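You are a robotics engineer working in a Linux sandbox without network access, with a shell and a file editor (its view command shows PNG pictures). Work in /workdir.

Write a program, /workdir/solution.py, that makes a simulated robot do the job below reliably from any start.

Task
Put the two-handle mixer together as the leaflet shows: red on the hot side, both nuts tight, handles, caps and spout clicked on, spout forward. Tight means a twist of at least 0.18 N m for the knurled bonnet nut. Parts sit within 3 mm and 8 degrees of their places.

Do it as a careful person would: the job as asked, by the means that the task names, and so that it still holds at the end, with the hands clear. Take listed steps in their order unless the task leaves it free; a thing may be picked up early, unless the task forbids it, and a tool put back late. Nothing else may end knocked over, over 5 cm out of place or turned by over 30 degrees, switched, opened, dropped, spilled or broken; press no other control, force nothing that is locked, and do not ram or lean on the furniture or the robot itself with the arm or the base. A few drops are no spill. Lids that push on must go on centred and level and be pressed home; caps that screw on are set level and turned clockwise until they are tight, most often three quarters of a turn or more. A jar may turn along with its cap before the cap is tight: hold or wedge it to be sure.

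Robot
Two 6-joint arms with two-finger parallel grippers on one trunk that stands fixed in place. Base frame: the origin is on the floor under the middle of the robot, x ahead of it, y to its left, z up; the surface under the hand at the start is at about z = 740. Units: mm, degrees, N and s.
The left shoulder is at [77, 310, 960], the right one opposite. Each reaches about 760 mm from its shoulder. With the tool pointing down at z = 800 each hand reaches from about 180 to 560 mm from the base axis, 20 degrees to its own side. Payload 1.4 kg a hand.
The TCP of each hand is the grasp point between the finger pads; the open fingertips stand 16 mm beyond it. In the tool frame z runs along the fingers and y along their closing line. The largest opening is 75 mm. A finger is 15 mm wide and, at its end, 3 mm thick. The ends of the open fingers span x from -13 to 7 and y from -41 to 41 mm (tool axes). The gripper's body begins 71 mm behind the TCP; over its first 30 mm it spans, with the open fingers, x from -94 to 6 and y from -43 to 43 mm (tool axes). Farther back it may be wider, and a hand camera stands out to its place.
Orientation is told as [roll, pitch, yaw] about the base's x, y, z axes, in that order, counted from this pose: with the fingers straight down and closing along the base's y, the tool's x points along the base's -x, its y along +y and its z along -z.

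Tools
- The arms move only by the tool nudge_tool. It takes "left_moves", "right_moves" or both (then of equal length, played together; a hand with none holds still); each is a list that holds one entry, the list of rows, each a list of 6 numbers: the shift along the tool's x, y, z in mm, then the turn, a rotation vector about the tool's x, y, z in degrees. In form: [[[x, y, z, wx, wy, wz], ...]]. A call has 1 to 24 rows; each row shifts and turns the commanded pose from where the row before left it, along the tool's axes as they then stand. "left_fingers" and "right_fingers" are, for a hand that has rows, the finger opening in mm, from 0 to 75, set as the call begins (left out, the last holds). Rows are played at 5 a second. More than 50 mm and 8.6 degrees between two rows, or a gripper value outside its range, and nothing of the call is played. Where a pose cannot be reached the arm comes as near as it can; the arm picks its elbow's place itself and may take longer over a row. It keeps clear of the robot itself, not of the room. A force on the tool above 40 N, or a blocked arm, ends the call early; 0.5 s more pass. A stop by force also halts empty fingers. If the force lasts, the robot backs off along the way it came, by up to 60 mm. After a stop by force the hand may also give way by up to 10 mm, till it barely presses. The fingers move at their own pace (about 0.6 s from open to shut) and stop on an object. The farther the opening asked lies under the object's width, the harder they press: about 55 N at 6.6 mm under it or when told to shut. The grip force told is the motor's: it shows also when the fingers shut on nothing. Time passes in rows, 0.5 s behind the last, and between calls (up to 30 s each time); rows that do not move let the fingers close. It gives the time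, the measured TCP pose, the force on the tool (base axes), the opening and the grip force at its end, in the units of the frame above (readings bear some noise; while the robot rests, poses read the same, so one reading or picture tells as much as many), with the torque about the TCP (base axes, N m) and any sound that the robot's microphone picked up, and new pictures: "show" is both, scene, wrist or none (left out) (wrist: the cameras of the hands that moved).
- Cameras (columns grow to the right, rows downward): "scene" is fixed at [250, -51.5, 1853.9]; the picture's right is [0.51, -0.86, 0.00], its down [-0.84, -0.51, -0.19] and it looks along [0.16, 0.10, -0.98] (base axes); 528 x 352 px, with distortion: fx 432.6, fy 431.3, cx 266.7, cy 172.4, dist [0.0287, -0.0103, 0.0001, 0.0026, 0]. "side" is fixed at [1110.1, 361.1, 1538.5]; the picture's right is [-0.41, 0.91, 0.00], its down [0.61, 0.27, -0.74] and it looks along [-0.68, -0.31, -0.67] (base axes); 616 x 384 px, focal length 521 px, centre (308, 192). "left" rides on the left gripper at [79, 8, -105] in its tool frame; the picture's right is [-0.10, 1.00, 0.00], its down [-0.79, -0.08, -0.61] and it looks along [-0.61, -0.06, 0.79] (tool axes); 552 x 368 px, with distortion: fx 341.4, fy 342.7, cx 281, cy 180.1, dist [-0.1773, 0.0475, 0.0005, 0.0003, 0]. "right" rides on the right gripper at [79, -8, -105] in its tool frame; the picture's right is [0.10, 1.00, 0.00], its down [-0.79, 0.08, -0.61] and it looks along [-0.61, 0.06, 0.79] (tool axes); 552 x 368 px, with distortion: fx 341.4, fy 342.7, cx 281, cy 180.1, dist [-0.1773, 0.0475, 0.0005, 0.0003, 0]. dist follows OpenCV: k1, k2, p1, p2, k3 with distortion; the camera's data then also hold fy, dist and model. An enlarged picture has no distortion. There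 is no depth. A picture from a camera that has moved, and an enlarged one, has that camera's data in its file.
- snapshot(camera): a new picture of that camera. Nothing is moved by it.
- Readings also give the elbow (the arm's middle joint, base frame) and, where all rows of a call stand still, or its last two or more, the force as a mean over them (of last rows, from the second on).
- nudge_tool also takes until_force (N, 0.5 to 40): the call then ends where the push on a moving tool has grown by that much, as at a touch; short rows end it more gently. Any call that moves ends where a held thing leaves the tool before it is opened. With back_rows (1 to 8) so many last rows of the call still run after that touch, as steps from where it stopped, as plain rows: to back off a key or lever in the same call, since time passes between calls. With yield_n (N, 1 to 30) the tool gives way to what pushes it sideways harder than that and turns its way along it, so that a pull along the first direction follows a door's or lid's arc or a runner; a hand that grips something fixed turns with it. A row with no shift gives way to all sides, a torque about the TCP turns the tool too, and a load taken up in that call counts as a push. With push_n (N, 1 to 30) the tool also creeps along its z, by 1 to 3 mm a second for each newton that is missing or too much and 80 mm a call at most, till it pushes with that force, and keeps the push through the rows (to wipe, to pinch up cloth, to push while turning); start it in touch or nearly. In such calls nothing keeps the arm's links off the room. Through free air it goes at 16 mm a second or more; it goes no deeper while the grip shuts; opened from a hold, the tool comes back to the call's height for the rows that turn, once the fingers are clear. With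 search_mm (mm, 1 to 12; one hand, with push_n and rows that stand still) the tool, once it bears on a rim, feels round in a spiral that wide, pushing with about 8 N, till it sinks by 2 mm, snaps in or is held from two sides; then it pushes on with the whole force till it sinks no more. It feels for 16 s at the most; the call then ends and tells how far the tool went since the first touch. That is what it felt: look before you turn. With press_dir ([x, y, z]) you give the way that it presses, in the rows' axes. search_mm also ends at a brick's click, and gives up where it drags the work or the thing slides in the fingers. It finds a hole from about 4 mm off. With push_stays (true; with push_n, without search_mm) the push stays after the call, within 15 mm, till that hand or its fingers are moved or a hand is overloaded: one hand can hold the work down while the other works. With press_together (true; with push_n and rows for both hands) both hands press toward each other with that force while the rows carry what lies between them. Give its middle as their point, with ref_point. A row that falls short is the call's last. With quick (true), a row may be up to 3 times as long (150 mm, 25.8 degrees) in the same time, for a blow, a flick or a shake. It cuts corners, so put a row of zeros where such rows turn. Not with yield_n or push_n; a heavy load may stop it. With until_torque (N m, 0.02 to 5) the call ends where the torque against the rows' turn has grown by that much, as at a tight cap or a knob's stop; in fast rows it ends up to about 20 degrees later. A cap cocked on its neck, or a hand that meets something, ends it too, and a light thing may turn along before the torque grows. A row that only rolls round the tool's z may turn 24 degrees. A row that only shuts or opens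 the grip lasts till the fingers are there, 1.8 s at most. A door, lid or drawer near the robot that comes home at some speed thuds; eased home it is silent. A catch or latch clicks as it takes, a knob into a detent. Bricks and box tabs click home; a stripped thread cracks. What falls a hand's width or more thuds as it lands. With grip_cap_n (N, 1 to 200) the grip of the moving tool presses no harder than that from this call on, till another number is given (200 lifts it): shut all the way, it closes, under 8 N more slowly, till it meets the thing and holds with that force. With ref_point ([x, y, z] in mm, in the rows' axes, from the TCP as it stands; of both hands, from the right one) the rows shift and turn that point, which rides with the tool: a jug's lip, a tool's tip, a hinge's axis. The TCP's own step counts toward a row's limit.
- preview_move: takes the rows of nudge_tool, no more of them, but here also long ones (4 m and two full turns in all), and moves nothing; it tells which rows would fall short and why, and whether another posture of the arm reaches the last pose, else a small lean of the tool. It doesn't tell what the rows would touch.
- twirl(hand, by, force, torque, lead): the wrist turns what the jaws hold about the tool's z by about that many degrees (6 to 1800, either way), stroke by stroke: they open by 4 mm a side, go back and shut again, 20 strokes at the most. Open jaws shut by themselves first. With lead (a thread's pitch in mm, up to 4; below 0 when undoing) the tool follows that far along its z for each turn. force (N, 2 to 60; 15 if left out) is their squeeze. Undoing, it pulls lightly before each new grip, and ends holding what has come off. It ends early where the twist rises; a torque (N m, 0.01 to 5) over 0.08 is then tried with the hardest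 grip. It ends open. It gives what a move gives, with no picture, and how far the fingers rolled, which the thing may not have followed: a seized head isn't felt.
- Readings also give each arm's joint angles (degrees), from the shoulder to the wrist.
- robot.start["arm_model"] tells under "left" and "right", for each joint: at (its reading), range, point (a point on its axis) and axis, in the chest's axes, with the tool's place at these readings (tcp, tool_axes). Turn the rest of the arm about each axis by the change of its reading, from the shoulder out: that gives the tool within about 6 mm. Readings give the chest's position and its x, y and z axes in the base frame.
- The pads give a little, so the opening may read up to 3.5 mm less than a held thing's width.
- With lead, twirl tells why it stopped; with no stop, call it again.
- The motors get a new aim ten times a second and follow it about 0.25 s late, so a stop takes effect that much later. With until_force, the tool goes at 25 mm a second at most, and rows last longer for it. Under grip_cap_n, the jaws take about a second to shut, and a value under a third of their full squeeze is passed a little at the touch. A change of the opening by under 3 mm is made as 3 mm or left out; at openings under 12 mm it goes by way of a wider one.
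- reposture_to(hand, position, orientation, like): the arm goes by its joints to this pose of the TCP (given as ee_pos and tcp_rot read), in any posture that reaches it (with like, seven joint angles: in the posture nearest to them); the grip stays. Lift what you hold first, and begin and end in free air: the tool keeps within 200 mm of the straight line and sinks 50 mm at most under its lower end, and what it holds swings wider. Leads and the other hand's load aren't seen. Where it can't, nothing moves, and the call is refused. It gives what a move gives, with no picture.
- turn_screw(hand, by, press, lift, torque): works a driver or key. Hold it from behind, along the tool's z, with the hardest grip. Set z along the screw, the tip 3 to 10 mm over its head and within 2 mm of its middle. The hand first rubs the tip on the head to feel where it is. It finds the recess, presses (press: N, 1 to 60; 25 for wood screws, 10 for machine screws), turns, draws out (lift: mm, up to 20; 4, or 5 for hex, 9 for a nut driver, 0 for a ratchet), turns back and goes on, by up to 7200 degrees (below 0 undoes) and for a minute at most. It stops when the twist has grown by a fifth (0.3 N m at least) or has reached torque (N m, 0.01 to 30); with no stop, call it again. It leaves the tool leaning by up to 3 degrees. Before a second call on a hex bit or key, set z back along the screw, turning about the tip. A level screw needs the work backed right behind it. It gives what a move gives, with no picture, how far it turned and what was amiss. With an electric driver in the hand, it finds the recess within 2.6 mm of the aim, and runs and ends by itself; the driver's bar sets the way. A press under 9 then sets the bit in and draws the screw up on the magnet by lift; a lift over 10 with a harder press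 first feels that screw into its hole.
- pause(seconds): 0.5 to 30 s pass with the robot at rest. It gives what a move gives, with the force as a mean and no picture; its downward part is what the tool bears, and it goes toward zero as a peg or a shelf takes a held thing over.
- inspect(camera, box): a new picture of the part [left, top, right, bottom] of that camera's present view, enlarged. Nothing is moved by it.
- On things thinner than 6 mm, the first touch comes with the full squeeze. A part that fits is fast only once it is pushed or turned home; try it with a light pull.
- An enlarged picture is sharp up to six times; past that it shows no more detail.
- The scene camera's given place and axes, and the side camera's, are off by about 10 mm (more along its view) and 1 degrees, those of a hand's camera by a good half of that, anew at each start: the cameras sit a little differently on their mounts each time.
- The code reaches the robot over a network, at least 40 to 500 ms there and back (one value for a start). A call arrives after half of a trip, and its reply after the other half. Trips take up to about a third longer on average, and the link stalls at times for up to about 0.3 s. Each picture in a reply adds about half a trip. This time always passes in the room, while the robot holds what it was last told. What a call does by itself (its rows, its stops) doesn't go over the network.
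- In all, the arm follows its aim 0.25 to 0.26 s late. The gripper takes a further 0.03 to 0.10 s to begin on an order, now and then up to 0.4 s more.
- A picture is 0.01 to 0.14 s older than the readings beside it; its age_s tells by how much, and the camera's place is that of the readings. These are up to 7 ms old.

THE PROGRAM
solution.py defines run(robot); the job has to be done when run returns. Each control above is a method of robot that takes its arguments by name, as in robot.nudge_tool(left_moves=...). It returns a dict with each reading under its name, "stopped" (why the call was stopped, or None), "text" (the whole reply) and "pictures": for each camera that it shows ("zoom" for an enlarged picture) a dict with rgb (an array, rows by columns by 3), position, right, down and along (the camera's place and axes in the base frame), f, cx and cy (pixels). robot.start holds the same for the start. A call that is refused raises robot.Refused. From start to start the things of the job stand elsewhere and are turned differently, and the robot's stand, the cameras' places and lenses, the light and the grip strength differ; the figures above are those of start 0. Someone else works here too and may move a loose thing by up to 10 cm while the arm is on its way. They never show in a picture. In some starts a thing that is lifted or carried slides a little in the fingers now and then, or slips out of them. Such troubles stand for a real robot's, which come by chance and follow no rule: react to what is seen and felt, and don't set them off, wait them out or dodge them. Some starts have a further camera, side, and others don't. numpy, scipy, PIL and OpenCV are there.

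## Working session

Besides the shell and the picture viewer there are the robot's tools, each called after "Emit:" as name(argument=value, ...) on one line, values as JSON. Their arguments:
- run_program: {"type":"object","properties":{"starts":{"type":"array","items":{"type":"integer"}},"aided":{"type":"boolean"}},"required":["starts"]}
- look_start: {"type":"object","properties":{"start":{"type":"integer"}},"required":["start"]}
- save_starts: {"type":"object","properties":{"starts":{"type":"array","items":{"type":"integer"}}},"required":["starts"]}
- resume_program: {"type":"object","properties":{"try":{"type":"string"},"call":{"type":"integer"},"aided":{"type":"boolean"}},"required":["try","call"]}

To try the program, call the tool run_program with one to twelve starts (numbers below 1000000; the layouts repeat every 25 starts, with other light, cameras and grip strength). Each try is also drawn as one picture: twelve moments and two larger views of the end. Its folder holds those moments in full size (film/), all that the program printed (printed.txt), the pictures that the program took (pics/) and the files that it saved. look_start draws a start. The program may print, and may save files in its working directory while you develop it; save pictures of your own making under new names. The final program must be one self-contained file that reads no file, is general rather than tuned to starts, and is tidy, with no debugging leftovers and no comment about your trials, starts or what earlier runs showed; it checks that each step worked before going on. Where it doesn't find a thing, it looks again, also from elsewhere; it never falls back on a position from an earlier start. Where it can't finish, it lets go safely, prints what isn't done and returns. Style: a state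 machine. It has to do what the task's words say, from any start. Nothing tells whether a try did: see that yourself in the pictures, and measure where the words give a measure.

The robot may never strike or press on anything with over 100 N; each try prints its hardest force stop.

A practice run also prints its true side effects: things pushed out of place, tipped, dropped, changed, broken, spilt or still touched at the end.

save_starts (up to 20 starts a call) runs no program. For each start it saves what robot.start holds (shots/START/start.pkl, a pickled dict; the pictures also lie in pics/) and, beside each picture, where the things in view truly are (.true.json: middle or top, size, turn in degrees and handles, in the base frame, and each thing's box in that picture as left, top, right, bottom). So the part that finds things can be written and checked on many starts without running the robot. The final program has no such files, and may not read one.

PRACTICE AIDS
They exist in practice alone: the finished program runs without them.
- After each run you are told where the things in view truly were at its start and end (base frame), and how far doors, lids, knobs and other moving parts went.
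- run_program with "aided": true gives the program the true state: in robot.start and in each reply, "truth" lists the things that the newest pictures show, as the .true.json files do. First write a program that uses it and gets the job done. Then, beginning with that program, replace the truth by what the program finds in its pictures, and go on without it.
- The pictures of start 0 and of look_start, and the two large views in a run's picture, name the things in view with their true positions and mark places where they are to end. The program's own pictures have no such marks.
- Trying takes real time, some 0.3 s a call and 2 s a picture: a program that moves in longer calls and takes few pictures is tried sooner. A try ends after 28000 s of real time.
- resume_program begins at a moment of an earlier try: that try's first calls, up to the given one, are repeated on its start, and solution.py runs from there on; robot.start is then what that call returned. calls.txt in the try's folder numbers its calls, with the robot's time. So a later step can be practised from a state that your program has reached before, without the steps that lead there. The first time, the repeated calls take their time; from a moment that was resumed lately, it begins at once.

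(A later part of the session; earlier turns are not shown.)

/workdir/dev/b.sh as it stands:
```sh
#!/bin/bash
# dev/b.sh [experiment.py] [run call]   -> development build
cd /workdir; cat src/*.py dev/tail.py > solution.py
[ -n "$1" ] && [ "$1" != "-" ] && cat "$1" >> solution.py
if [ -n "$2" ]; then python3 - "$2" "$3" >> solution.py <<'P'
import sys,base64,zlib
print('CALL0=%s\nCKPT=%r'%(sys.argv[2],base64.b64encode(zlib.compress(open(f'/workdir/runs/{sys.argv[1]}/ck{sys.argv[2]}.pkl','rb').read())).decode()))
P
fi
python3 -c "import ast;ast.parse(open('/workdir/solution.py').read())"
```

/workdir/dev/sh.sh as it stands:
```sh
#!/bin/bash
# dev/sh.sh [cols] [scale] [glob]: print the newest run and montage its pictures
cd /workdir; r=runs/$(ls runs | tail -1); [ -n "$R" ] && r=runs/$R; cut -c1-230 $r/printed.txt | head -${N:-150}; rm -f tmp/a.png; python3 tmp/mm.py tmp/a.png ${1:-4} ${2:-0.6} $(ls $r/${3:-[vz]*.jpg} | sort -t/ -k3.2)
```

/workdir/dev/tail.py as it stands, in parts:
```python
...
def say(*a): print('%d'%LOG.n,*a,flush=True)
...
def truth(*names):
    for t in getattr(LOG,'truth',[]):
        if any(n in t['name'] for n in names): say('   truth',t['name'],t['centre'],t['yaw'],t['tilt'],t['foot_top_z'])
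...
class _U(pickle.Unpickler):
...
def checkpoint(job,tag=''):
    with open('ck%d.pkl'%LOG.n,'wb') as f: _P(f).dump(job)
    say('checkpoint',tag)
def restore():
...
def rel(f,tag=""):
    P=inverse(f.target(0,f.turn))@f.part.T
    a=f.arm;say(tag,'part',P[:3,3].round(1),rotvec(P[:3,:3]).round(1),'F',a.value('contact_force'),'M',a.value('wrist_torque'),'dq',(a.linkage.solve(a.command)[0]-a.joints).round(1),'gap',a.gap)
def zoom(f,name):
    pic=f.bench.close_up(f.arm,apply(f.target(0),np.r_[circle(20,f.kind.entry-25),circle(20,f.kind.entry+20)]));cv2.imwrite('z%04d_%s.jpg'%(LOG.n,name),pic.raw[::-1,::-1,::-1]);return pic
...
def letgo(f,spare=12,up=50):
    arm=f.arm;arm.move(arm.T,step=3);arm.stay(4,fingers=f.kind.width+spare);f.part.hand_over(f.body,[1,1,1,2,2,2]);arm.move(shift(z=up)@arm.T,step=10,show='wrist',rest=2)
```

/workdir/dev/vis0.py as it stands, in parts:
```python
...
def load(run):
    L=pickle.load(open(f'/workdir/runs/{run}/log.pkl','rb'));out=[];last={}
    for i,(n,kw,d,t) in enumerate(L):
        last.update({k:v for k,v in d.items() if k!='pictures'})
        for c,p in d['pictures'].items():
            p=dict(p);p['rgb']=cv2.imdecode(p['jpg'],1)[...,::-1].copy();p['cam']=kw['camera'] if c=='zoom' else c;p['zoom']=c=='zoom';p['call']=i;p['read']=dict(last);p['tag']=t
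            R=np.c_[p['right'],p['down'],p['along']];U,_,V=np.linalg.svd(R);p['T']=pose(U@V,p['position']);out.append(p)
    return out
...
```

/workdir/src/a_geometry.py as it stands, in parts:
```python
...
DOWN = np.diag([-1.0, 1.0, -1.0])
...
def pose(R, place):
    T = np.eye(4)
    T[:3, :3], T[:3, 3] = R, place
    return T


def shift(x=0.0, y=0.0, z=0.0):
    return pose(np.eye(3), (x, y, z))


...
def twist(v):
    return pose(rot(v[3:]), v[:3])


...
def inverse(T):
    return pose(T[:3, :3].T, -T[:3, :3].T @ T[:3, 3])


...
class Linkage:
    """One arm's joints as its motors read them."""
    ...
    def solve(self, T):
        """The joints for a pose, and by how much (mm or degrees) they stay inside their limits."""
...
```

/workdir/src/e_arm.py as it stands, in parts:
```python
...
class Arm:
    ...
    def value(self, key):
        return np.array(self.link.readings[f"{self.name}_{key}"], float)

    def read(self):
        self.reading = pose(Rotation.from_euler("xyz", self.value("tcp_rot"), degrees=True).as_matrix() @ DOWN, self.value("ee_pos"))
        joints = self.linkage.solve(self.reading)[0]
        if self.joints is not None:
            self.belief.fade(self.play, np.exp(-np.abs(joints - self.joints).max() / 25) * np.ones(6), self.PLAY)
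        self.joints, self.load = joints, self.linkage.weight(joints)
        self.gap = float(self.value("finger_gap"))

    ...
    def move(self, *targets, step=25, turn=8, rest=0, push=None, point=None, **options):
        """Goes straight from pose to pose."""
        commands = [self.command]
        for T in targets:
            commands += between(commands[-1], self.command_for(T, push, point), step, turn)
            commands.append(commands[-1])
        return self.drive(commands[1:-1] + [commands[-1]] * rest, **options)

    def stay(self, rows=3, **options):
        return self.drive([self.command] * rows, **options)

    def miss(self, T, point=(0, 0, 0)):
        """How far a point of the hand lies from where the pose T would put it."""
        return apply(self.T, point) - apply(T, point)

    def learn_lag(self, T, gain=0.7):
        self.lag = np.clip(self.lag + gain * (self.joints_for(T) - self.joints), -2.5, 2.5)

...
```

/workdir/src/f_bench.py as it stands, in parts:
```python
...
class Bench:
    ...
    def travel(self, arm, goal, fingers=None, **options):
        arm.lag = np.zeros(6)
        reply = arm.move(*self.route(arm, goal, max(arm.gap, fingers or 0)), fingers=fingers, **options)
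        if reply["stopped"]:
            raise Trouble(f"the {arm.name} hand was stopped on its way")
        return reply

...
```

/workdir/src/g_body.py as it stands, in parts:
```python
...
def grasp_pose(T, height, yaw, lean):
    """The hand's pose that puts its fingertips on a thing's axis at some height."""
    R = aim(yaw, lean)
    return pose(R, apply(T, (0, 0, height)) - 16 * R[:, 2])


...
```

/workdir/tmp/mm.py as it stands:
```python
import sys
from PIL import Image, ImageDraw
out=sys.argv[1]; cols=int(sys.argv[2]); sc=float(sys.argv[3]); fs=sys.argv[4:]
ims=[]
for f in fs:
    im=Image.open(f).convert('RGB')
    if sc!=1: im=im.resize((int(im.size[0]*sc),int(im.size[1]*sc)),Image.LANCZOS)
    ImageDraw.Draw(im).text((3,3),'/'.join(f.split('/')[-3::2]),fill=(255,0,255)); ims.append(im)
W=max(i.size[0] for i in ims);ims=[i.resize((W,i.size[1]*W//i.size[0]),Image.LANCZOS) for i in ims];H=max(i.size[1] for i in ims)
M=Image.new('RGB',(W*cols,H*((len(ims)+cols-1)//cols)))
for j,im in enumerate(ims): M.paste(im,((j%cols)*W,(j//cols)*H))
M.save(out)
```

```bash
cd /workdir; N=58 dev/sh.sh 5 0.48 | cut -c1-150
```

```text
343    grasp hot bell left -1 15 67
344   see hot bell  ok 0.66 off [ 1.2 -8.8 -2.3 -0.5  0.3  0. ] moved [ 1.5 -6.  -0.3 -0.2  0.2 -0. ] sur 9 0.3s
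347    close_in -35 [-0.78 -0.13 -0.69]
350    close_in -12 [-0.55  0.11 -1.1 ]
351    close_in 0 [-0.08 -0.27  0.39]
352    shut 43.5 27.5
353    lift 5 [ 1.2   0.19 -1.65] [-2.9  1.  -1. ]
354    lift 10 [-1.29 -0.66 -5.44] [ 3.2  0.8 -2.8]
356   see body  ok 0.49 off [-1.  -0.1 -0.2 -0.1  0.1 -0.2] moved [-0.  0.  0.  0.  0. -0.] sur 1 0.3s
357   see hot bell  ok 0.61 off [-0.2  0.9 -0.8 -0.1  0.3 -0. ] moved [-0.1  0.8 -0.7 -0.2  0.2 -0. ] sur 2 0.2s
357   see body  ok 0.49 off [ 0.1  0.1 -0.1 -0.1 -0.   0. ] moved [ 0.  0.  0.  0.  0. -0.] sur 1 0.2s
357  part [  0.8  -0.5 139.1] [-0.9 -0.   1.3] F [ 0.7 -0.8  0. ] M [-0.01  0.06  0.02] dq [ 0.1 -0.4  0.8 -1.  -0.  -1.1] gap 43.5
359   see body  ok 0.50 off [-0.5  0.5  0.1 -0.1 -0.1  0.1] moved [-0.  0.  0.  0.  0.  0.] sur 3 0.3s
360   see hot bell  ok 0.61 off [-0.1  0.1 -0.1  0.1  0.1 -0. ] moved [-0.   0.1 -0.   0.   0.   0. ] sur 0 0.1s
360   see body  ok 0.50 off [-0.   0.   0.1 -0.2 -0.   0. ] moved [-0.  0.  0.  0.  0. -0.] sur 2 0.2s
364  part [ -0.1  -0.3 127.4] [ 0.1 -0.   0. ] F [-0.1 -0.9 -0.1] M [0.04 0.   0.  ] dq [-0.1 -0.5  0.6 -0.8 -0.4 -1.5] gap 43.5
366 120 part [ -0.3   0.3 122.2] [ 0.4 -0.  -0.1] F [-1.2 -0.4  0.2] M [0.04 0.01 0.05] dq [-0.  -0.2  0.7 -0.9 -0.4 -1.4] gap 43.5
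367 110 part [ -0.5   0.5 112.3] [ 0.4 -0.  -0.1] F [-1.  -0.3  1.3] M [0.06 0.06 0.06] dq [-0.  -0.2  0.7 -0.9 -0.4 -1.3] gap 43.5
368 100 part [ -1.6   1.4 101.2] [ 0.4  0.1 -0.1] F [ 0.4 -1.3  2.7] M [0.06 0.03 0.08] dq [ 0.1 -0.5  0.7 -0.7 -0.4 -1.2] gap 43.5
369 90 part [-0.8  0.2 92.3] [ 0.5  0.1 -0.3] F [0.2 0.8 0.3] M [0.05 0.   0.  ] dq [-0.1 -0.1  0.5 -0.8 -0.4 -1.2] gap 43.5
370 80 part [-1.1  0.  81.7] [ 0.3  0.1 -0.2] F [-1.8  1.2 -0.2] M [0.01 0.   0.01] dq [-0.  -0.2  0.6 -0.9 -0.5 -1.2] gap 43.5
371 72 part [-1.2  1.4 74.1] [ 0.4  0.1 -0.2] F [-0.8 -1.2  2.7] M [0.06 0.09 0.06] dq [ 0.  -0.4  0.8 -0.9 -0.5 -1.2] gap 43.5
372 66 part [-1.2  1.4 68.7] [ 0.5  0.1 -0.2] F [ 2.6 -3.2  0.5] M [0.07 0.08 0.07] dq [ 0.  -0.2  0.7 -0.8 -0.5 -1.2] gap 43.5
373 62 part [-0.2  1.2 65.3] [ 0.5  0.1 -0.3] F [-0.3 -0.8  1.2] M [0.03 0.04 0.  ] dq [-0.2 -0.2  0.9 -1.1 -0.5 -1.3] gap 43.5
374 58 part [-0.3  0.6 60.9] [ 0.5  0.1 -0.3] F [ 0.4 -0.4  0.7] M [ 0.04  0.03 -0.01] dq [-0.2 -0.1  0.7 -1.  -0.5 -1.3] gap 43.5
375 54 part [-0.   1.5 56.5] [ 0.6  0.1 -0.3] F [-0.7  0.5 -0.7] M [ 0.    0.   -0.02] dq [-0.2 -0.2  0.7 -0.8 -0.5 -1.3] gap 43.5
376 50 part [-0.3  0.9 52. ] [ 0.4  0.1 -0.3] F [ 0.8 -0.1  1.9] M [ 0.01  0.04 -0.04] dq [-0.2 -0.3  0.8 -0.9 -0.5 -1.3] gap 43.5
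377 46 part [ 0.6  1.9 50.5] [ 0.6  0.1 -0.4] F [1.3 0.8 5. ] M [ 0.07  0.17 -0.09] dq [-0.3 -0.1  1.  -1.3 -0.5 -1.3] gap 43.5
378 43 part [ 0.4  2.2 50.7] [ 0.8  0.1 -0.4] F [ 3.  -3.   3.6] M [ 0.04  0.15 -0.08] dq [-0.3  0.5  1.2 -1.7 -0.5 -1.3] gap 43.5
382    truth cover bell [300.0, 70.0, 816.0] -129.0 0 [792.0, 841.0]
382    truth cover bell [525.0, -260.0, 768.0] -90.0 0 [744.0, 793.0]
382 checkpoint 
382    grasp hot handle left -9 10 65.4
383   see hot handle  ok 0.66 off [-5.2  0.2 -1.2  0.6  0.3  0. ] moved [-4.1 -0.4 -0.2  0.5  0.2 -0. ] sur 3 0.3s
388    close_in -35 [-3.18  1.5  -3.39]
393    close_in -12 [-2.19  1.25 -2.95]
398    close_in 0 [ 5.35 -2.48  3.81]
399    shut 42.9 54.2
400    lift 5 [ 0.49 -1.9  -4.52] [ 0.8 -0.7  4.4]
401    lift 10 [-0.89 -1.08 -8.49] [-1.2 -0.6  1.5]
403   see body  ok 0.50 off [-0.6 -0.5  0.1 -0.2 -0.1 -0.4] moved [-0.  0.  0.  0.  0.  0.] sur 2 0.3s
404   see hot handle  ok 0.42 off [-0.1  2.7 -1.4 -2.2  0.6  0. ] moved [-0.   2.4 -1.1 -2.4  0.4 -0. ] sur 9 0.2s
404   see body  ok 0.49 off [-0.   0.1  0.1 -0.1  0.1  0.1] moved [ 0.  0.  0.  0.  0. -0.] sur 1 0.2s
404  part [  2.2   2.7 140.1] [-2.7  0.3  1.3] F [ 0.7  1.1 -0.2] M [ 0.03  0.02 -0.02] dq [-0.2 -0.3  1.  -1.1 -0.1 -1.3] gap 42.9
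406   see body  ok 0.53 off [-0.4  1.  -0.  -0.  -0.   0.1] moved [-0.  0.  0.  0.  0.  0.] sur 3 0.3s
407   see hot handle zoom ok 0.47 off [-0.3  0.7 -0.5  0.3  0.5 -0. ] moved [-0.1  0.5 -0.4  0.2  0.3  0. ] sur 4 0.1s
407   see body zoom ok 0.49 off [-0.1 -0.   0.1 -0.1 -0.   0.1] moved [-0.  0.  0.  0.  0.  0.] sur 2 0.2s
415  part [  0.2   0.3 127.3] [ 0.1 -0.   0. ] F [ 2.3 -2.4  0.7] M [ 0.05  0.01 -0.02] dq [-0.1 -1.1  0.7 -0.3 -0.4 -1.2] gap 42.9
416 checkpoint 
416    truth red banded handle [300.0, 70.0, 884.0] -1.0 1 [868.0, 900.0]
417 124 part [  0.6  -1.2 125.2] [ 0.   0.  -0.1] F [ 2.2 -2.  -1.4] M [ 0.04  0.03 -0.06] dq [-0.2 -0.9  0.6 -0.6 -0.4 -1.2] gap 42.9
418 121 part [  0.2  -0.3 123.5] [ 0.3 -0.   0. ] F [-0.6 -0.4 -0.1] M [0.04 0.02 0.03] dq [-0.1 -0.7  0.7 -0.5 -0.4 -1.2] gap 42.9
419 118 part [  0.1   0.5 122.1] [ 0.5 -0.   0. ] F [-0.2  0.8  0.5] M [ 0.02 -0.01 -0.02] dq [-0.1 -0.5  0.9 -0.7 -0.4 -1.2] gap 42.9
420 115 part [  0.2   0.5 119.3] [ 0.6 -0.   0. ] F [-0.3 -0.6  0.5] M [ 0.02 -0.02 -0.02] dq [-0.1 -0.4  0.8 -0.6 -0.5 -1.2] gap 42.9
421 112 part [ -0.2  -0.  116.2] [ 0.5 -0.   0. ] F [0.2 0.2 0.5] M [0.02 0.04 0.03] dq [-0.1 -0.4  0.7 -0.7 -0.4 -1.2] gap 42.9
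422 109 part [  0.8   0.5 112. ] [ 0.5  0.  -0.1] F [ 1.  -1.3  2.2] M [ 0.1   0.06 -0.04] dq [-0.3 -0.6  0.7 -0.4 -0.5 -1.2] gap 42.9
423 106 part [ -0.2   0.4 109.4] [ 0.5 -0.1  0.1] F [-0.9  0.5  0.8] M [0.07 0.05 0.05] dq [-0.  -0.5  0.7 -0.5 -0.4 -1.2] gap 42.9
424 103 part [  0.6   0.4 108. ] [ 0.5 -0.1 -0. ] F [ 1.5 -0.9  3.3] M [0.11 0.06 0.01] dq [-0.2 -0.4  0.9 -0.9 -0.4 -1.2] gap 42.9
```

View /workdir/tmp/a.png

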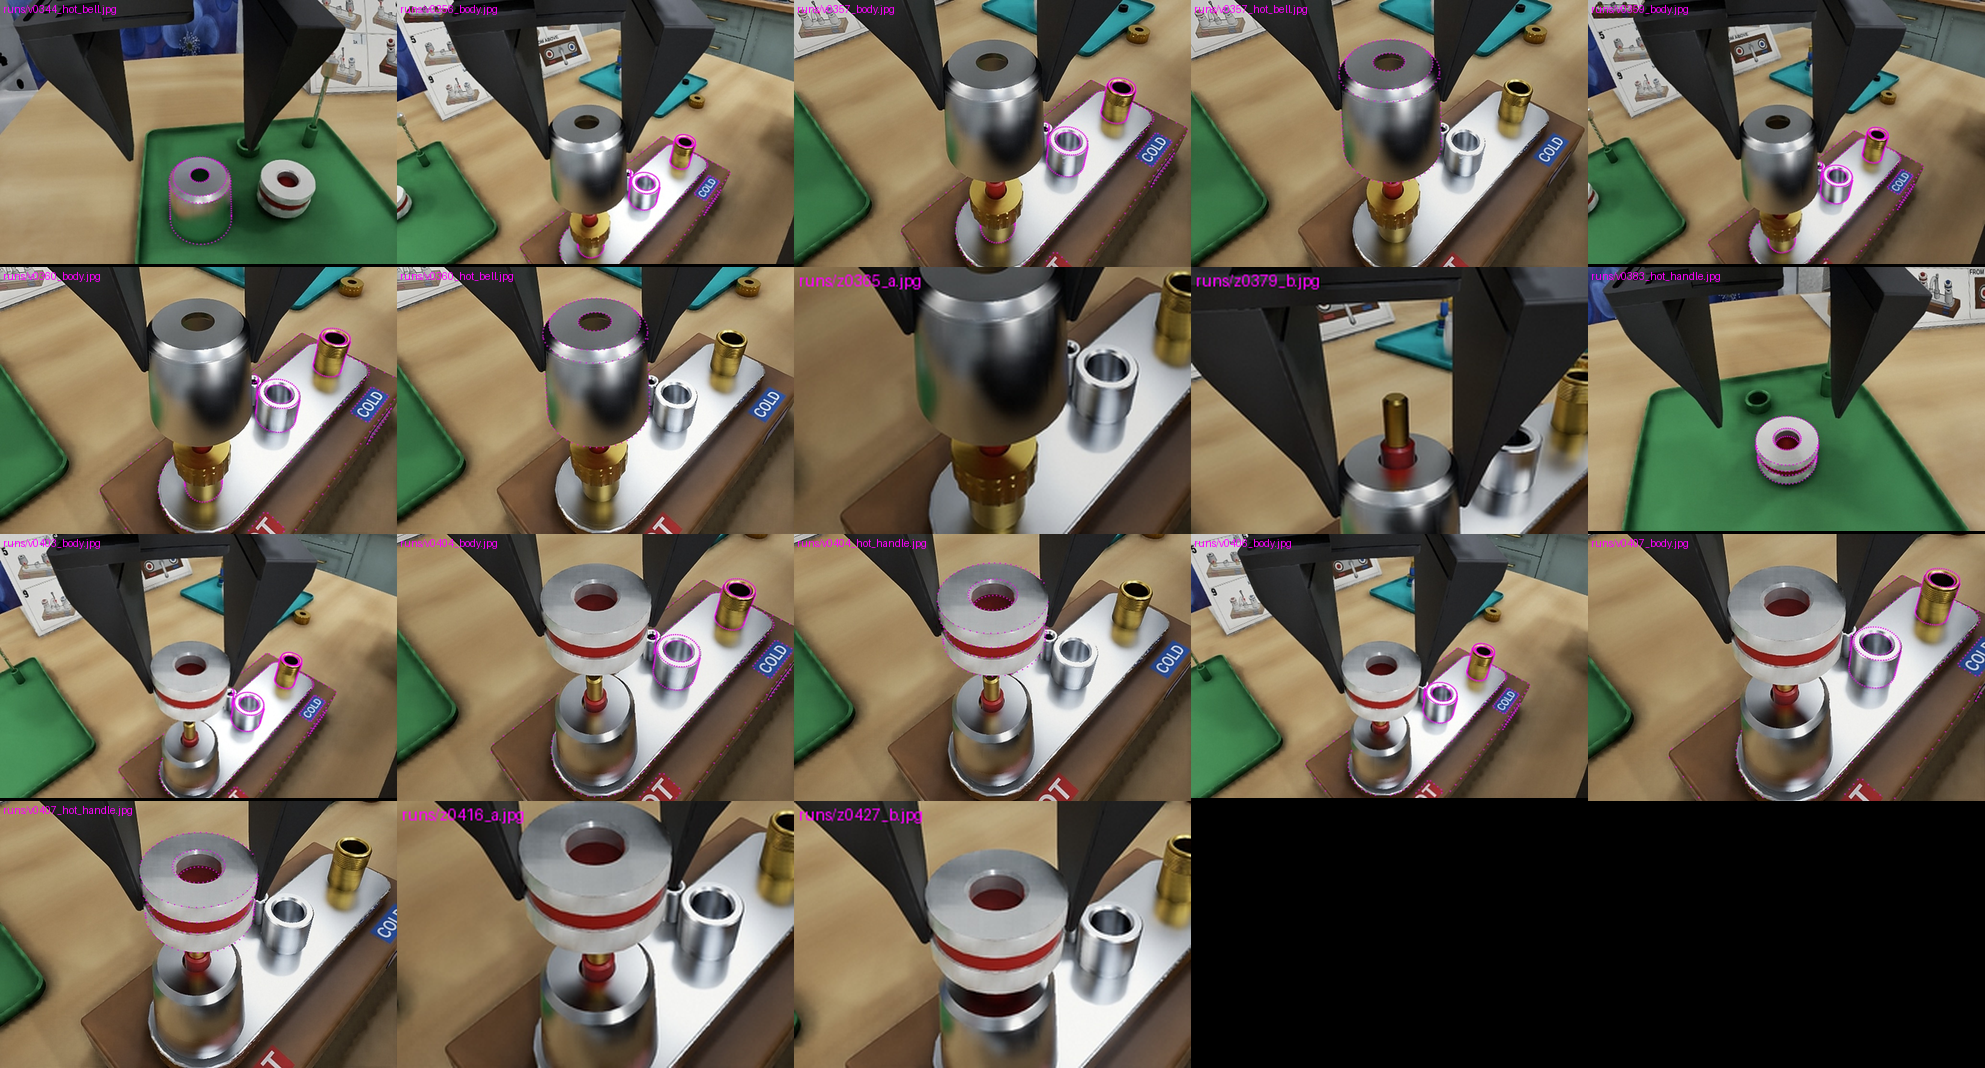

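```bash
cd /workdir; python3 - <<'E'
import pickle,numpy as np
exec(open('src/a_geometry.py').read())
np.set_printoptions(precision=1,suppress=True,linewidth=220)
L=pickle.load(open('runs/024_start0/log.pkl','rb'));lk=Linkage(1,960)
for n,name,kw,r in L:
    if 383<=n<=402:
        T=pose(Rotation.from_euler("xyz",r['left_tcp_rot'],degrees=True).as_matrix()@DOWN,r['left_ee_pos'])
        print(n,len(kw['left_moves'][0]),np.sum(kw['left_moves'][0],0),r['left_ee_pos'],np.array(r['left_joint angles']),lk.solve(T)[1].round(),r['left_contact_force'],r['left_finger_gap'])
E
```

```text
383 23 [-104.8  248.4  102.6   -8.6    6.3  -31.6] [522.8, 225.5, 821.0] [ 9.  48.7  0.  70.9 48.2 89.1 -1.8] 40.0 [1.3, -1.2, 0.2] 65.6
384 2 [ 4.4 -3.2 10.4  0.1  0.2 -0. ] [518.9, 223.7, 809.2] [ 9.2 48.8  0.  73.6 45.5 89.1 -1.4] 42.0 [1.2, 0.2, 1.2] 65.6
385 3 [-1.1 -1.7  2.7  0.3  0.1  0.7] [518.8, 223.6, 805.0] [ 9.2 49.5  0.  73.2 45.5 89.  -1.7] 43.0 [-1.3, 1.3, 0.2] 65.6
386 2 [-1.8 -1.6 -0.2  0.2 -0.1  0.4] [522.0, 222.2, 805.7] [ 9.3 50.1  0.  72.  46.  88.8 -1.8] 42.0 [-11.3, 2.1, 0.3] 65.6
387 1 [ 0.6 -1.2 -0.2  0.1 -0.1  0.3] [521.5, 220.0, 804.7] [ 9.6 50.   0.  72.4 45.5 88.8 -1.9] 43.0 [3.5, 0.3, -0.3] 65.6
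388 1 [ 0.5  0.4 -0.9  0.   0.1  0.1] [517.8, 222.2, 802.4] [ 9.4 50.1  0.  72.8 46.  88.8 -2.1] 42.0 [-10.2, 1.8, 0.4] 65.6
389 3 [ 1.1  0.7 23.2  0.   0.  -0. ] [523.0, 219.9, 786.0] [ 9.6 52.1  0.  73.  43.  88.8 -2.1] 45.0 [4.0, -0.3, 2.3] 65.6
390 2 [-0.6  0.5  2.1  0.  -0.1 -0.1] [521.8, 220.1, 782.3] [ 9.6 52.6  0.  73.  42.9 88.8 -2.1] 45.0 [-2.2, 0.4, 0.9] 65.6
391 2 [-1.9  0.5 -0.2  0.  -0.3 -0.1] [526.3, 218.8, 781.9] [ 9.5 53.1  0.  72.1 42.7 88.5 -2.1] 45.0 [-4.7, 0.7, 1.2] 65.6
392 2 [ 1.1  0.7 -1.2 -0.2  0.1 -0.1] [525.5, 219.2, 781.8] [ 9.6 53.1  0.  72.2 42.7 88.8 -2.2] 45.0 [2.0, -0.3, 0.0] 65.6
393 1 [ 0.6  0.5 -1.1 -0.   0.  -0.1] [522.6, 221.4, 780.2] [ 9.4 52.8  0.  73.  42.5 88.7 -2.2] 45.0 [9.7, -2.7, -2.1] 65.6
394 2 [ 0.6  0.4 12.1  0.   0.  -0. ] [527.9, 218.8, 777.5] [ 9.6 53.4  0.  72.8 41.2 88.7 -2.2] 47.0 [-9.9, 1.8, 1.6] 65.6
395 4 [ 2.   0.6  4.   0.   0.5 -0.1] [527.9, 218.3, 777.2] [ 9.6 53.6  0.  72.5 41.4 88.5 -2.2] 47.0 [-4.5, 0.8, 5.4] 65.6
396 3 [ 2.1  0.9  3.8 -0.1  0.4 -0.2] [530.1, 219.1, 776.6] [ 9.4 53.8  0.  72.2 41.2 88.4 -2.2] 47.0 [-5.1, 1.1, 4.0] 65.6
397 4 [ 3.3  0.1  3.1 -0.1  0.6 -0.1] [530.5, 219.3, 776.6] [ 9.4 54.   0.  71.9 41.4 88.4 -2.2] 47.0 [-2.4, 0.8, 5.8] 65.6
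398 4 [ 3.5 -0.1  3.  -0.2  0.6 -0.1] [531.9, 217.6, 775.4] [ 9.4 53.8  0.  72.4 40.4 88.1 -2.2] 48.0 [-0.9, -0.1, 4.8] 65.6
399 6 [0. 0. 0. 0. 0. 0.] [531.6, 216.5, 775.3] [ 9.5 53.8  0.  72.5 40.3 87.8 -2.2] 48.0 [0.3, -0.3, 5.4] 42.9
400 3 [-7.4 -2.3 -7.5  0.8 -1.5  0.1] [532.1, 214.6, 775.8] [ 9.7 53.9  0.  72.3 40.4 87.8 -2.1] 48.0 [0.8, -0.7, 4.4] 42.9
401 2 [-1.2  0.7 -7.2 -0.1  0.  -0. ] [530.8, 215.4, 776.8] [ 9.6 53.8  0.  72.2 40.9 87.8 -2.1] 47.0 [-1.2, -0.6, 1.5] 42.9
402 24 [ 101.9 -244.1 -162.3    6.1    0.4   29.3] [297.3, 58.2, 914.9] [ 44.9  14.9   0.  101.8  51.7  89.6   3.6] 36.0 [0.7, 1.1, -0.2] 42.9
```

```bash
cd /workdir; cat > dev/ck.py <<'E'
import pickle,glob,io,sys
exec(''.join(open(f).read() for f in sorted(glob.glob('/workdir/src/*.py'))));exec(open('/workdir/dev/tail.py').read())
def load(run,call):
    return _U(open(f'/workdir/runs/{run}/ck{call}.pkl','rb')).load()
E
cat > tmp/t.py <<'E'
exec(open('/workdir/dev/ck.py').read())
f=load('024_start0',427);C=f.arm.command;lk=f.arm.linkage
L=pickle.load(open('runs/024_start0/log.pkl','rb'));out=[]
for n,name,kw,r in L[::-1]:
    if 'left_moves' in kw:
        T=pose(Rotation.from_euler("xyz",r['left_tcp_rot'],degrees=True).as_matrix()@DOWN,r['left_ee_pos'])
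        out.append((n,len(kw['left_moves'][0]),lk.solve(C)[0],lk.solve(T)[0],r['left_contact_force']))
        for row in kw['left_moves'][0][::-1]: C=C@inverse(twist(np.array(row)))
out=out[::-1]
for a,b in zip(out,out[1:]):
    if 344<=b[0]<=352 or 383<=b[0]<=394 or 405<=b[0]<=421: print(b[0],b[1],'dcmd',(b[2]-a[2]).round(2),'dq',(b[3]-a[3]).round(2),'lag',(b[2]-b[3]).round(2))
E
python3 tmp/t.py
```

```text
344 22 dcmd [-47.54  17.07 -13.44 -18.82  -0.    24.58] dq [-47.88  15.65 -13.04 -18.22   0.41  24.02] lag [ 0.34  1.01 -0.81 -0.11 -0.38 -0.14]
345 2 dcmd [ 0.2   0.03  2.75 -2.37  0.09  0.28] dq [ 0.16  0.2   2.7  -2.41  0.25  0.43] lag [ 0.39  0.84 -0.77 -0.07 -0.54 -0.29]
346 3 dcmd [ 0.27  0.57 -0.56 -0.07 -0.38 -0.2 ] dq [ 0.2   0.41 -0.26  0.06 -0.16  0.09] lag [ 0.46  1.   -1.06 -0.19 -0.76 -0.59]
347 2 dcmd [ 0.13  0.29 -0.37 -0.1  -0.27 -0.27] dq [ 0.2   0.3  -0.16 -0.43 -0.34 -0.09] lag [ 0.39  0.99 -1.27  0.13 -0.69 -0.76]
348 3 dcmd [-0.01  3.24 -0.17 -3.06 -0.   -0.01] dq [-0.01  3.31 -0.18 -2.93  0.01 -0.01] lag [ 0.39  0.92 -1.27  0.   -0.7  -0.75]
349 2 dcmd [-0.01  0.02 -0.27  0.09 -0.04 -0.2 ] dq [-0.1   0.   -0.04 -0.04 -0.49 -0.29] lag [ 0.49  0.93 -1.51  0.13 -0.24 -0.66]
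350 1 dcmd [ 0.06  0.02 -0.24  0.13  0.31  0.  ] dq [-0.02  0.07 -0.14 -0.03  0.1  -0.31] lag [ 0.57  0.89 -1.61  0.29 -0.04 -0.35]
351 2 dcmd [-0.    1.77 -0.28 -1.49 -0.   -0.  ] dq [ 0.04  1.56 -0.26 -1.5   0.    0.04] lag [ 0.53  1.1  -1.63  0.3  -0.04 -0.4 ]
352 6 dcmd [0. 0. 0. 0. 0. 0.] dq [ 0.06  0.39 -0.54  0.13  0.25  0.15] lag [ 0.47  0.71 -1.09  0.17 -0.29 -0.55]
383 23 dcmd [-35.59  40.45 -44.12  10.53  -0.69  -2.79] dq [-35.95  38.99 -43.52  10.76  -0.9   -3.32] lag [ 0.16  0.61 -0.1  -0.42 -0.32 -0.67]
384 2 dcmd [ 0.37  0.48  1.74 -2.04  0.03  0.4 ] dq [ 0.29  0.12  2.58 -2.61  0.1   0.48] lag [ 0.24  0.97 -0.94  0.15 -0.39 -0.74]
385 3 dcmd [ 0.17  0.67 -0.67  0.1  -0.28 -0.52] dq [-0.01  0.63 -0.16 -0.16 -0.18 -0.4 ] lag [ 0.43  1.   -1.45  0.41 -0.49 -0.85]
386 2 dcmd [ 0.18  0.23 -0.55  0.21 -0.15 -0.23] dq [ 0.07  0.66 -1.38  0.63 -0.13 -0.12] lag [ 0.53  0.57 -0.62 -0.   -0.51 -0.96]
387 1 dcmd [ 0.13 -0.24  0.41 -0.23 -0.06 -0.15] dq [ 0.27 -0.15  0.53 -0.57 -0.01 -0.02] lag [ 0.39  0.49 -0.74  0.35 -0.56 -1.08]
388 1 dcmd [-0.06 -0.13  0.04  0.17 -0.05 -0.13] dq [-0.17  0.14  0.27  0.49 -0.02 -0.27] lag [ 0.5   0.21 -0.97  0.03 -0.59 -0.94]
389 3 dcmd [-0.01  2.9   0.09 -2.98 -0.   -0.01] dq [ 0.16  2.04  0.17 -2.91 -0.01  0.07] lag [ 0.33  1.07 -1.05 -0.04 -0.58 -1.01]
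390 2 dcmd [-0.06  0.36 -0.21 -0.23 -0.03  0.01] dq [ 0.    0.36  0.22 -0.28  0.01  0.  ] lag [ 0.27  1.08 -1.48  0.01 -0.62 -1.  ]
391 2 dcmd [-0.06  0.12 -0.36 -0.03 -0.04  0.01] dq [-0.05  0.65 -1.12 -0.02 -0.33 -0.04] lag [ 0.25  0.55 -0.72  0.   -0.33 -0.94]
392 2 dcmd [-0.03 -0.34  0.42 -0.02  0.19  0.04] dq [ 0.08 -0.11  0.22 -0.02  0.3  -0.02] lag [ 0.15  0.32 -0.52  0.01 -0.43 -0.88]
393 1 dcmd [-0.08 -0.26  0.27  0.   -0.02  0.06] dq [-0.23 -0.21  0.78 -0.16 -0.09 -0.04] lag [ 0.3   0.26 -1.03  0.17 -0.36 -0.78]
394 2 dcmd [-0.    1.61 -0.16 -1.45 -0.   -0.  ] dq [ 0.22  0.5  -0.25 -1.35  0.06  0.03] lag [ 0.07  1.38 -0.95  0.08 -0.42 -0.82]
405 3 dcmd [-0.12 -2.3   5.33 -5.42 -0.27 -0.32] dq [-0.17 -1.25  5.05 -5.5  -0.1  -0.48] lag [-0.19 -1.31  1.28 -0.97 -0.31 -1.14]
408 2 dcmd [-0.47 -0.76  0.48 -0.15 -0.53 -0.73] dq [-0.22 -0.99  0.99 -0.3  -0.21 -0.51] lag [-0.44 -1.08  0.78 -0.82 -0.64 -1.36]
409 1 dcmd [-0.12 -0.16  0.04 -0.25 -0.22 -0.41] dq [-0.36 -0.15  0.01 -0.36 -0.44 -0.65] lag [-0.19 -1.09  0.8  -0.71 -0.42 -1.13]
410 1 dcmd [ 0.14 -0.05  0.03 -0.    0.09  0.05] dq [ 0.19  0.04  0.1  -0.05  0.12  0.09] lag [-0.25 -1.19  0.73 -0.67 -0.44 -1.17]
411 1 dcmd [ 0.   -0.08 -0.04  0.03  0.01 -0.02] dq [ 0.03 -0.11  0.07 -0.06  0.01  0.02] lag [-0.27 -1.17  0.62 -0.58 -0.45 -1.21]
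412 1 dcmd [-0.02 -0.01 -0.09  0.07  0.   -0.04] dq [-0.1   0.01  0.01 -0.02 -0.02 -0.09] lag [-0.19 -1.19  0.52 -0.49 -0.42 -1.16]
413 1 dcmd [ 0.05 -0.02 -0.1   0.09  0.02  0.03] dq [-0.03  0.01 -0.26  0.05  0.02  0.07] lag [-0.11 -1.21  0.68 -0.45 -0.43 -1.19]
414 1 dcmd [ 0.07 -0.02  0.08  0.05 -0.   -0.02] dq [ 0.04  0.01 -0.04  0.03 -0.02 -0.06] lag [-0.07 -1.24  0.79 -0.42 -0.41 -1.15]
415 1 dcmd [ 0.05 -0.03  0.11  0.03  0.01  0.03] dq [ 0.11 -0.13  0.18 -0.06  0.03  0.1 ] lag [-0.13 -1.14  0.72 -0.33 -0.43 -1.22]
417 2 dcmd [ 0.    0.19  0.48 -0.67 -0.    0.  ] dq [ 0.08 -0.06  0.57 -0.41 -0.01 -0.02] lag [-0.21 -0.89  0.63 -0.6  -0.42 -1.2 ]
418 2 dcmd [ 0.    0.2   0.48 -0.67 -0.    0.  ] dq [-0.07 -0.    0.43 -0.73  0.02  0.03] lag [-0.15 -0.69  0.68 -0.54 -0.44 -1.23]
419 2 dcmd [ 0.    0.21  0.47 -0.67 -0.    0.  ] dq [-0.03  0.05  0.28 -0.54 -0.   -0.03] lag [-0.11 -0.53  0.87 -0.68 -0.45 -1.2 ]
420 2 dcmd [ 0.    0.21  0.46 -0.67 -0.    0.  ] dq [ 0.03  0.1   0.55 -0.75  0.01  0.02] lag [-0.14 -0.42  0.78 -0.6  -0.46 -1.22]
421 2 dcmd [ 0.    0.22  0.45 -0.67 -0.    0.  ] dq [-0.05  0.19  0.5  -0.59 -0.02 -0.05] lag [-0.09 -0.39  0.73 -0.68 -0.45 -1.17]
```

```bash
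cd /workdir; cat > dev/x8.py <<'E'
def main(R):
    b=restore();arm=b.arms['left'];T=grasp_pose(b.things['hot handle'].T,10,-9,10)@shift(z=-55)
    def show(tag):
        say(tag,'t',b.link.readings['clock'],'miss',arm.miss(T,(0,0,16)).round(1),'lag',(arm.linkage.solve(arm.command)[0]-arm.joints).round(2),'F',arm.value('contact_force'))
    b.travel(arm,T,65);show('travel')
    for k in range(2): b.link('pause',seconds=.5);show(' pause')
    for i in range(5):
        arm.learn_lag(T);arm.move(T,step=1.5);show('learn')
        for k in range(2): b.link('pause',seconds=.5);show(' pause')
    T=T@shift(z=20);arm.move(T,step=8);show('down')
    for k in range(2): b.link('pause',seconds=.5);show(' pause')
    for i in range(5):
        arm.learn_lag(T);arm.move(T,step=1.5,rest=3);show('learn3')
    arm.stay(1);show('stay');arm.stay(1);show('stay');arm.stay(5);show('stay')
E
dev/b.sh dev/x8.py 024_start0 382
```

```text
(no output)
```

Emit:
resume_program(try="024_start0", call=382)

```text
start 0: the program ran to its end; ended at 595 s after 29 calls; force stops 0; side effects: none; picture: runs/025_start0/film.png
truly, at the start (base frame, mm): faucet body middle [537.0, -52.0, 783.0], turned -128.0 degrees; rubber seat middle [442.0, 146.0, 749.0], turned -10.0 degrees; hot cartridge middle [600.0, 230.0, 775.0], turned -90.0 degrees; cover bell middle [525.0, 290.0, 768.0], turned -90.0 degrees; rubber seat middle [445.0, -380.0, 749.0], turned -90.0 degrees; cold cartridge middle [600.0, -315.0, 775.0], turned -90.0 degrees; cover bell middle [525.0, -260.0, 768.0], turned -90.0 degrees; drain lift rod middle [600.0, 160.0, 794.0], turned -90.0 degrees; knurled bonnet nut middle [441.0, 205.0, 752.0], turned 18.0 degrees; red banded handle middle [529.0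, 220.0, 759.0], turned 28.0 degrees; hot index cap middle [459.0, 366.0, 748.0], turned 37.0 degrees; knurled bonnet nut middle [383.0, -313.0, 748.0], turned 151.0 degrees; blue banded handle middle [525.0, -340.0, 759.0], turned -90.0 degrees; cold index cap middle [465.0, -280.0, 752.0], turned 140.0 degrees; faucet spout middle [564.0, -385.0, 801.0], turned -90.0 degrees; faucet fittings tray middle [525.0, -320.0, 754.0], turned -90.0 degrees
truly, at the end (base frame, mm): faucet body middle [300.0, -6.0, 783.0], turned -90.0 degrees; hot cartridge middle [300.0, 70.0, 833.0], turned -122.0 degrees; cover bell middle [300.0, 69.0, 816.0], turned -128.0 degrees; rubber seat middle [445.0, -380.0, 749.0], turned -90.0 degrees; cold cartridge middle [600.0, -315.0, 775.0], turned -90.0 degrees; cover bell middle [525.0, -260.0, 768.0], turned -90.0 degrees; drain lift rod middle [600.0, 161.0, 794.0], turned -90.0 degrees; knurled bonnet nut middle [299.0, 70.0, 827.0], turned -20.0 degrees; red banded handle middle [529.0, 220.0, 759.0], turned 29.0 degrees; hot index cap middle [459.0, 366.0, 748.0], turned 37.0 degrees; knurled bonnet nut middle [383.0, -313.0, 748.0], turned 151.0 degrees; blue banded handle middle [525.0, -340.0, 759.0], turned -90.0 degrees; cold index cap middle [465.0, -280.0, 752.0], turned 140.0 degrees; faucet spout middle [564.0, -385.0, 801.0], turned -90.0 degrees; faucet tray middle [525.0, 230.0, 754.0], turned -90.0 degrees; faucet fittings tray middle [525.0, -320.0, 754.0], turned -90.0 degrees
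 0.78 -0.22 -0.36 -0.39 -0.93] F [0.4 0.7 1.6]
388  pause t 566.6 miss [-0.8  1.6  1.2] lag [ 0.36  0.77 -0.23 -0.35 -0.39 -0.93] F [0.3 0.2 0.9]
389 learn t 567.5 miss [-1.4  2.2 -0.1] lag [ 0.57  0.89 -0.53 -0.33 -0.28 -0.73] F [-10.2   1.6   0.1]
390  pause t 568.6 miss [-1.3  1.   0. ] lag [ 0.39  0.93 -0.59 -0.21 -0.4  -0.82] F [-1.1 -0.4  0. ]
391  pause t 569.8 miss [-1.3  1.   0. ] lag [ 0.39  0.82 -0.39 -0.4  -0.4  -0.82] F [-2.   0.7  1. ]
392 learn t 570.6 miss [ 0.   0.4 -2. ] lag [ 0.39  0.46 -0.19 -0.34 -0.45 -0.9 ] F [-9.4  0.5  0.5]
393  pause t 571.8 miss [ 0.1  0.4 -1.7] lag [ 0.39  0.56 -0.31 -0.22 -0.44 -0.9 ] F [-2.2  0.8 -0.1]
394  pause t 573.0 miss [ 0.1  0.4 -1.7] lag [ 0.39  0.56 -0.31 -0.22 -0.44 -0.9 ] F [-2.9  0.2 -0.1]
395 learn t 573.9 miss [ 0.1  0.4 -1.6] lag [ 0.42  0.31 -0.1  -0.31 -0.49 -0.96] F [-1.8  0.1  0.7]
396  pause t 575.0 miss [ 0.1  0.4 -1.6] lag [ 0.42  0.31 -0.1  -0.31 -0.49 -0.96] F [-1.6  0.7  0.5]
397  pause t 576.2 miss [ 0.1  0.4 -1.6] lag [ 0.42  0.31 -0.1  -0.31 -0.49 -0.96] F [-1.3  1.5 -0.4]
398 learn t 577.1 miss [-2.   0.9 -3.8] lag [ 0.45  0.26 -0.79  0.13 -0.49 -0.82] F [ 3.1  0.5 -0.7]
399  pause t 578.2 miss [-2.1  0.9 -3.9] lag [ 0.45  0.28 -0.85  0.17 -0.49 -0.82] F [ 2.4 -0.5 -0.2]
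400  pause t 579.4 miss [-2.1  0.9 -3.9] lag [ 0.45  0.28 -0.85  0.17 -0.49 -0.82] F [ 2.  -0.4 -0.4]
401 down t 580.7 miss [-1.8  0.6  2.3] lag [ 0.42  1.18 -1.02 -0.05 -0.46 -0.75] F [0.2 0.1 1. ]
402  pause t 581.8 miss [-2.   0.6  1.8] lag [ 0.42  1.18 -1.15  0.08 -0.46 -0.76] F [-1.   0.4  0. ]
403  pause t 583.0 miss [-2.   0.6  1.8] lag [ 0.42  1.18 -1.15  0.08 -0.46 -0.76] F [-0.2 -0.4  0.7]
404 learn3 t 584.7 miss [-1.1  0.2 -2.1] lag [ 0.4   0.88 -1.21  0.25 -0.49 -0.76] F [-3.4  0.4 -0.1]
405 learn3 t 586.5 miss [ 0.9 -0.2 -0.3] lag [ 0.38  0.68 -0.75  0.09 -0.51 -0.73] F [-3.3  0.9 -0.1]
406 learn3 t 587.9 miss [ 0.6 -0.3 -0.4] lag [ 0.34  0.48 -0.44 -0.07 -0.54 -0.72] F [ 0.8 -0.2  0.5]
407 learn3 t 589.4 miss [-1.9 -0.1 -1.7] lag [ 0.28  0.36 -0.6  -0.22 -0.56 -0.63] F [ 2.7 -0.6  0.3]
408 learn3 t 591.1 miss [-0.7  0.3 -2. ] lag [ 0.3   0.27 -0.76  0.03 -0.6  -0.68] F [ 2.8 -0.1 -1.1]
409 stay t 592.0 miss [-0.7  0.3 -2. ] lag [ 0.3   0.27 -0.76  0.03 -0.6  -0.68] F [ 2.9 -0.6 -0.4]
410 stay t 592.9 miss [-0.8  0.3 -2. ] lag [ 0.3   0.29 -0.81  0.05 -0.6  -0.69] F [ 2.1 -0.5  0.3]
411 stay t 594.5 miss [-0.8  0.2 -2. ] lag [ 0.29  0.29 -0.8   0.05 -0.6  -0.7 ] F [ 2.3 -0.1  0. ]
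calls 411 real 25 s
```

```bash
cd /workdir; head -12 runs/025_start0/printed.txt
```

```text
383 travel t 560.7 miss [0.3 2.7 5.1] lag [ 0.24  0.53  0.25 -0.59 -0.31 -0.59] F [1.2 0.5 2.5]
384  pause t 561.9 miss [0.3 2.9 5.3] lag [ 0.27  0.55  0.26 -0.62 -0.31 -0.57] F [0.5 0.1 0.9]
385  pause t 563.0 miss [0.3 2.9 5.2] lag [ 0.27  0.54  0.25 -0.61 -0.31 -0.57] F [-0.7 -0.5  1.2]
386 learn t 564.3 miss [-0.8  1.6  1.2] lag [ 0.36  0.77 -0.23 -0.35 -0.39 -0.93] F [ 1.3 -0.5  1.1]
387  pause t 565.5 miss [-0.8  1.6  1.3] lag [ 0.36  0.78 -0.22 -0.36 -0.39 -0.93] F [0.4 0.7 1.6]
388  pause t 566.6 miss [-0.8  1.6  1.2] lag [ 0.36  0.77 -0.23 -0.35 -0.39 -0.93] F [0.3 0.2 0.9]
389 learn t 567.5 miss [-1.4  2.2 -0.1] lag [ 0.57  0.89 -0.53 -0.33 -0.28 -0.73] F [-10.2   1.6   0.1]
390  pause t 568.6 miss [-1.3  1.   0. ] lag [ 0.39  0.93 -0.59 -0.21 -0.4  -0.82] F [-1.1 -0.4  0. ]
391  pause t 569.8 miss [-1.3  1.   0. ] lag [ 0.39  0.82 -0.39 -0.4  -0.4  -0.82] F [-2.   0.7  1. ]
392 learn t 570.6 miss [ 0.   0.4 -2. ] lag [ 0.39  0.46 -0.19 -0.34 -0.45 -0.9 ] F [-9.4  0.5  0.5]
393  pause t 571.8 miss [ 0.1  0.4 -1.7] lag [ 0.39  0.56 -0.31 -0.22 -0.44 -0.9 ] F [-2.2  0.8 -0.1]
394  pause t 573.0 miss [ 0.1  0.4 -1.7] lag [ 0.39  0.56 -0.31 -0.22 -0.44 -0.9 ] F [-2.9  0.2 -0.1]
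```

```bash
cd /workdir; cat >> dev/tail.py <<'E'
def press(f,Fs):
    arm=f.arm;T=arm.T;arm.lag=np.zeros(6)
    for F in Fs:
        r=arm.move(T,push=np.array([0,0,-F,0,0,0.]),point=f.part.T[:3,3],step=4,rest=1);rel(f,'F%d'%F)
        if r['stopped'] or 'click' in r['text']: print({k:v for k,v in r.items() if not k.startswith(('left','right','chest','text','pictures','truth'))});break
    arm.move(T,step=6);rel(f)
E
cat > dev/x9.py <<'E'
def main(R):
    f=restore();b=f.bench
    press(f,[10,13,16,19,22,25,28,31,34]);zoom(f,'b');truth('red');letgo(f,20);truth('red');checkpoint(b)
E
dev/b.sh dev/x9.py 024_start0 427
```

```text
(no output)
```

Emit:
resume_program(try="024_start0", call=427, aided=true)

```text
start 0: the program ran to its end; ended at 635 s after 14 calls; force stops 0; side effects: none; picture: runs/026_start0/film.png
truly, at the start (base frame, mm): faucet body middle [537.0, -52.0, 783.0], turned -128.0 degrees; rubber seat middle [442.0, 146.0, 749.0], turned -10.0 degrees; hot cartridge middle [600.0, 230.0, 775.0], turned -90.0 degrees; cover bell middle [525.0, 290.0, 768.0], turned -90.0 degrees; rubber seat middle [445.0, -380.0, 749.0], turned -90.0 degrees; cold cartridge middle [600.0, -315.0, 775.0], turned -90.0 degrees; cover bell middle [525.0, -260.0, 768.0], turned -90.0 degrees; drain lift rod middle [600.0, 160.0, 794.0], turned -90.0 degrees; knurled bonnet nut middle [441.0, 205.0, 752.0], turned 18.0 degrees; red banded handle middle [529.0, 220.0, 759.0], turned 28.0 degrees; hot index cap middle [459.0, 366.0, 748.0], turned 37.0 degrees; knurled bonnet nut middle [383.0, -313.0, 748.0], turned 151.0 degrees; blue banded handle middle [525.0, -340.0, 759.0], turned -90.0 degrees; cold index cap middle [465.0,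 -280.0, 752.0], turned 140.0 degrees; faucet spout middle [564.0, -385.0, 801.0], turned -90.0 degrees; faucet fittings tray middle [525.0, -320.0, 754.0], turned -90.0 degrees
truly, at the end (base frame, mm): faucet body middle [300.0, -6.0, 783.0], turned -90.0 degrees; cover bell middle [300.0, 69.0, 816.0], turned -128.0 degrees; rubber seat middle [445.0, -380.0, 749.0], turned -90.0 degrees; cold cartridge middle [600.0, -315.0, 775.0], turned -90.0 degrees; cover bell middle [525.0, -260.0, 768.0], turned -90.0 degrees; drain lift rod middle [606.0, 161.0, 794.0], turned -91.0 degrees; red banded handle middle [300.0, 70.0, 864.0], turned 0.0 degrees; hot index cap middle [459.0, 366.0, 748.0], turned 37.0 degrees; knurled bonnet nut middle [383.0, -313.0, 748.0], turned 151.0 degrees; blue banded handle middle [525.0, -340.0, 759.0], turned -90.0 degrees; cold index cap middle [465.0, -280.0, 752.0], turned 140.0 degrees; faucet spout middle [564.0, -385.0, 801.0], turned -90.0 degrees; faucet tray middle [529.0, 229.0, 754.0], turned -89.0 degrees; faucet fittings tray middle [525.0, -320.0, 754.0], turned -90.0 degrees
428 F10 part [  0.5  -0.3 106.9] [0.2 0.1 0.8] F [-0.4  0.5  7.8] M [-0.06  0.02 -0.02] dq [ 0.1  1.9  2.   0.3 -0.3 -0.8] gap 42.9
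429 F13 part [  2.   -0.5 106.2] [0.1 0.2 0.9] F [ 0.8  1.  12.8] M [ 0.    0.13 -0.05] dq [-0.3  2.5  2.5  0.5 -0.6 -1.2] gap 42.9
430 F16 part [  2.1  -0.8 105.9] [-0.2  0.2  0.9] F [-1.2  2.2 15.3] M [ 0.02  0.03 -0.05] dq [-0.3  2.9  3.3  0.4 -0.5 -1.3] gap 42.9
   [431] nudge_tool: heard: snap
431 F19 part [  2.1  -1.2 104.7] [-0.4  0.   0.9] F [ 1.1  1.4 17.1] M [-0.24  0.23 -0.02] dq [-0.1  3.3  3.8  0.6 -0.2 -1.1] gap 42.9
432 F22 part [  1.6  -1.3 104.4] [-0.2 -0.1  1. ] F [ 2.  -2.1 21.7] M [0.06 0.33 0.  ] dq [-0.   4.2  4.   1.1 -0.1 -1.1] gap 42.9
433 F25 part [  2.2  -2.  103.7] [-0.5 -0.1  0.9] F [-1.   1.4 22.7] M [-0.17  0.   -0.03] dq [-0.1  4.6  4.6  1.1 -0.2 -1.1] gap 42.7
434 F28 part [  2.2  -3.9 101.8] [-0.9 -0.1  0.9] F [-0.1  1.2 23.9] M [-0.24  0.03 -0.03] dq [-0.1  5.1  4.9  1.2 -0.  -1.2] gap 42.7
435 F31 part [ 2.2 -4.9 99.8] [-1.1 -0.1  0.9] F [ 2.4 -0.9 26.6] M [ 0.02  0.24 -0.02] dq [-0.1  5.6  5.1  1.3 -0.  -1.2] gap 42.7
436 F34 part [ 2.  -4.9 98.8] [-1.2 -0.3  0.9] F [-0.7  1.7 28.7] M [-0.16  0.17 -0.01] dq [ 0.   6.1  5.5  1.4  0.2 -1.1] gap 42.7
437  part [  1.4   0.5 106.8] [ 0.3 -0.1  1.2] F [-1.9  3.4 -0.1] M [-0.44  0.17 -0.11] dq [ 0.  -0.3  0.3 -0.3 -0.2 -1.2] gap 42.7
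438    truth red banded handle [300.0, 70.0, 864.0] 0.0 0 [848.0, 880.0]
441    truth red banded handle [300.0, 70.0, 864.0] 0.0 0 [848.0, 879.0]
441 checkpoint 
calls 441 real 40 s
```

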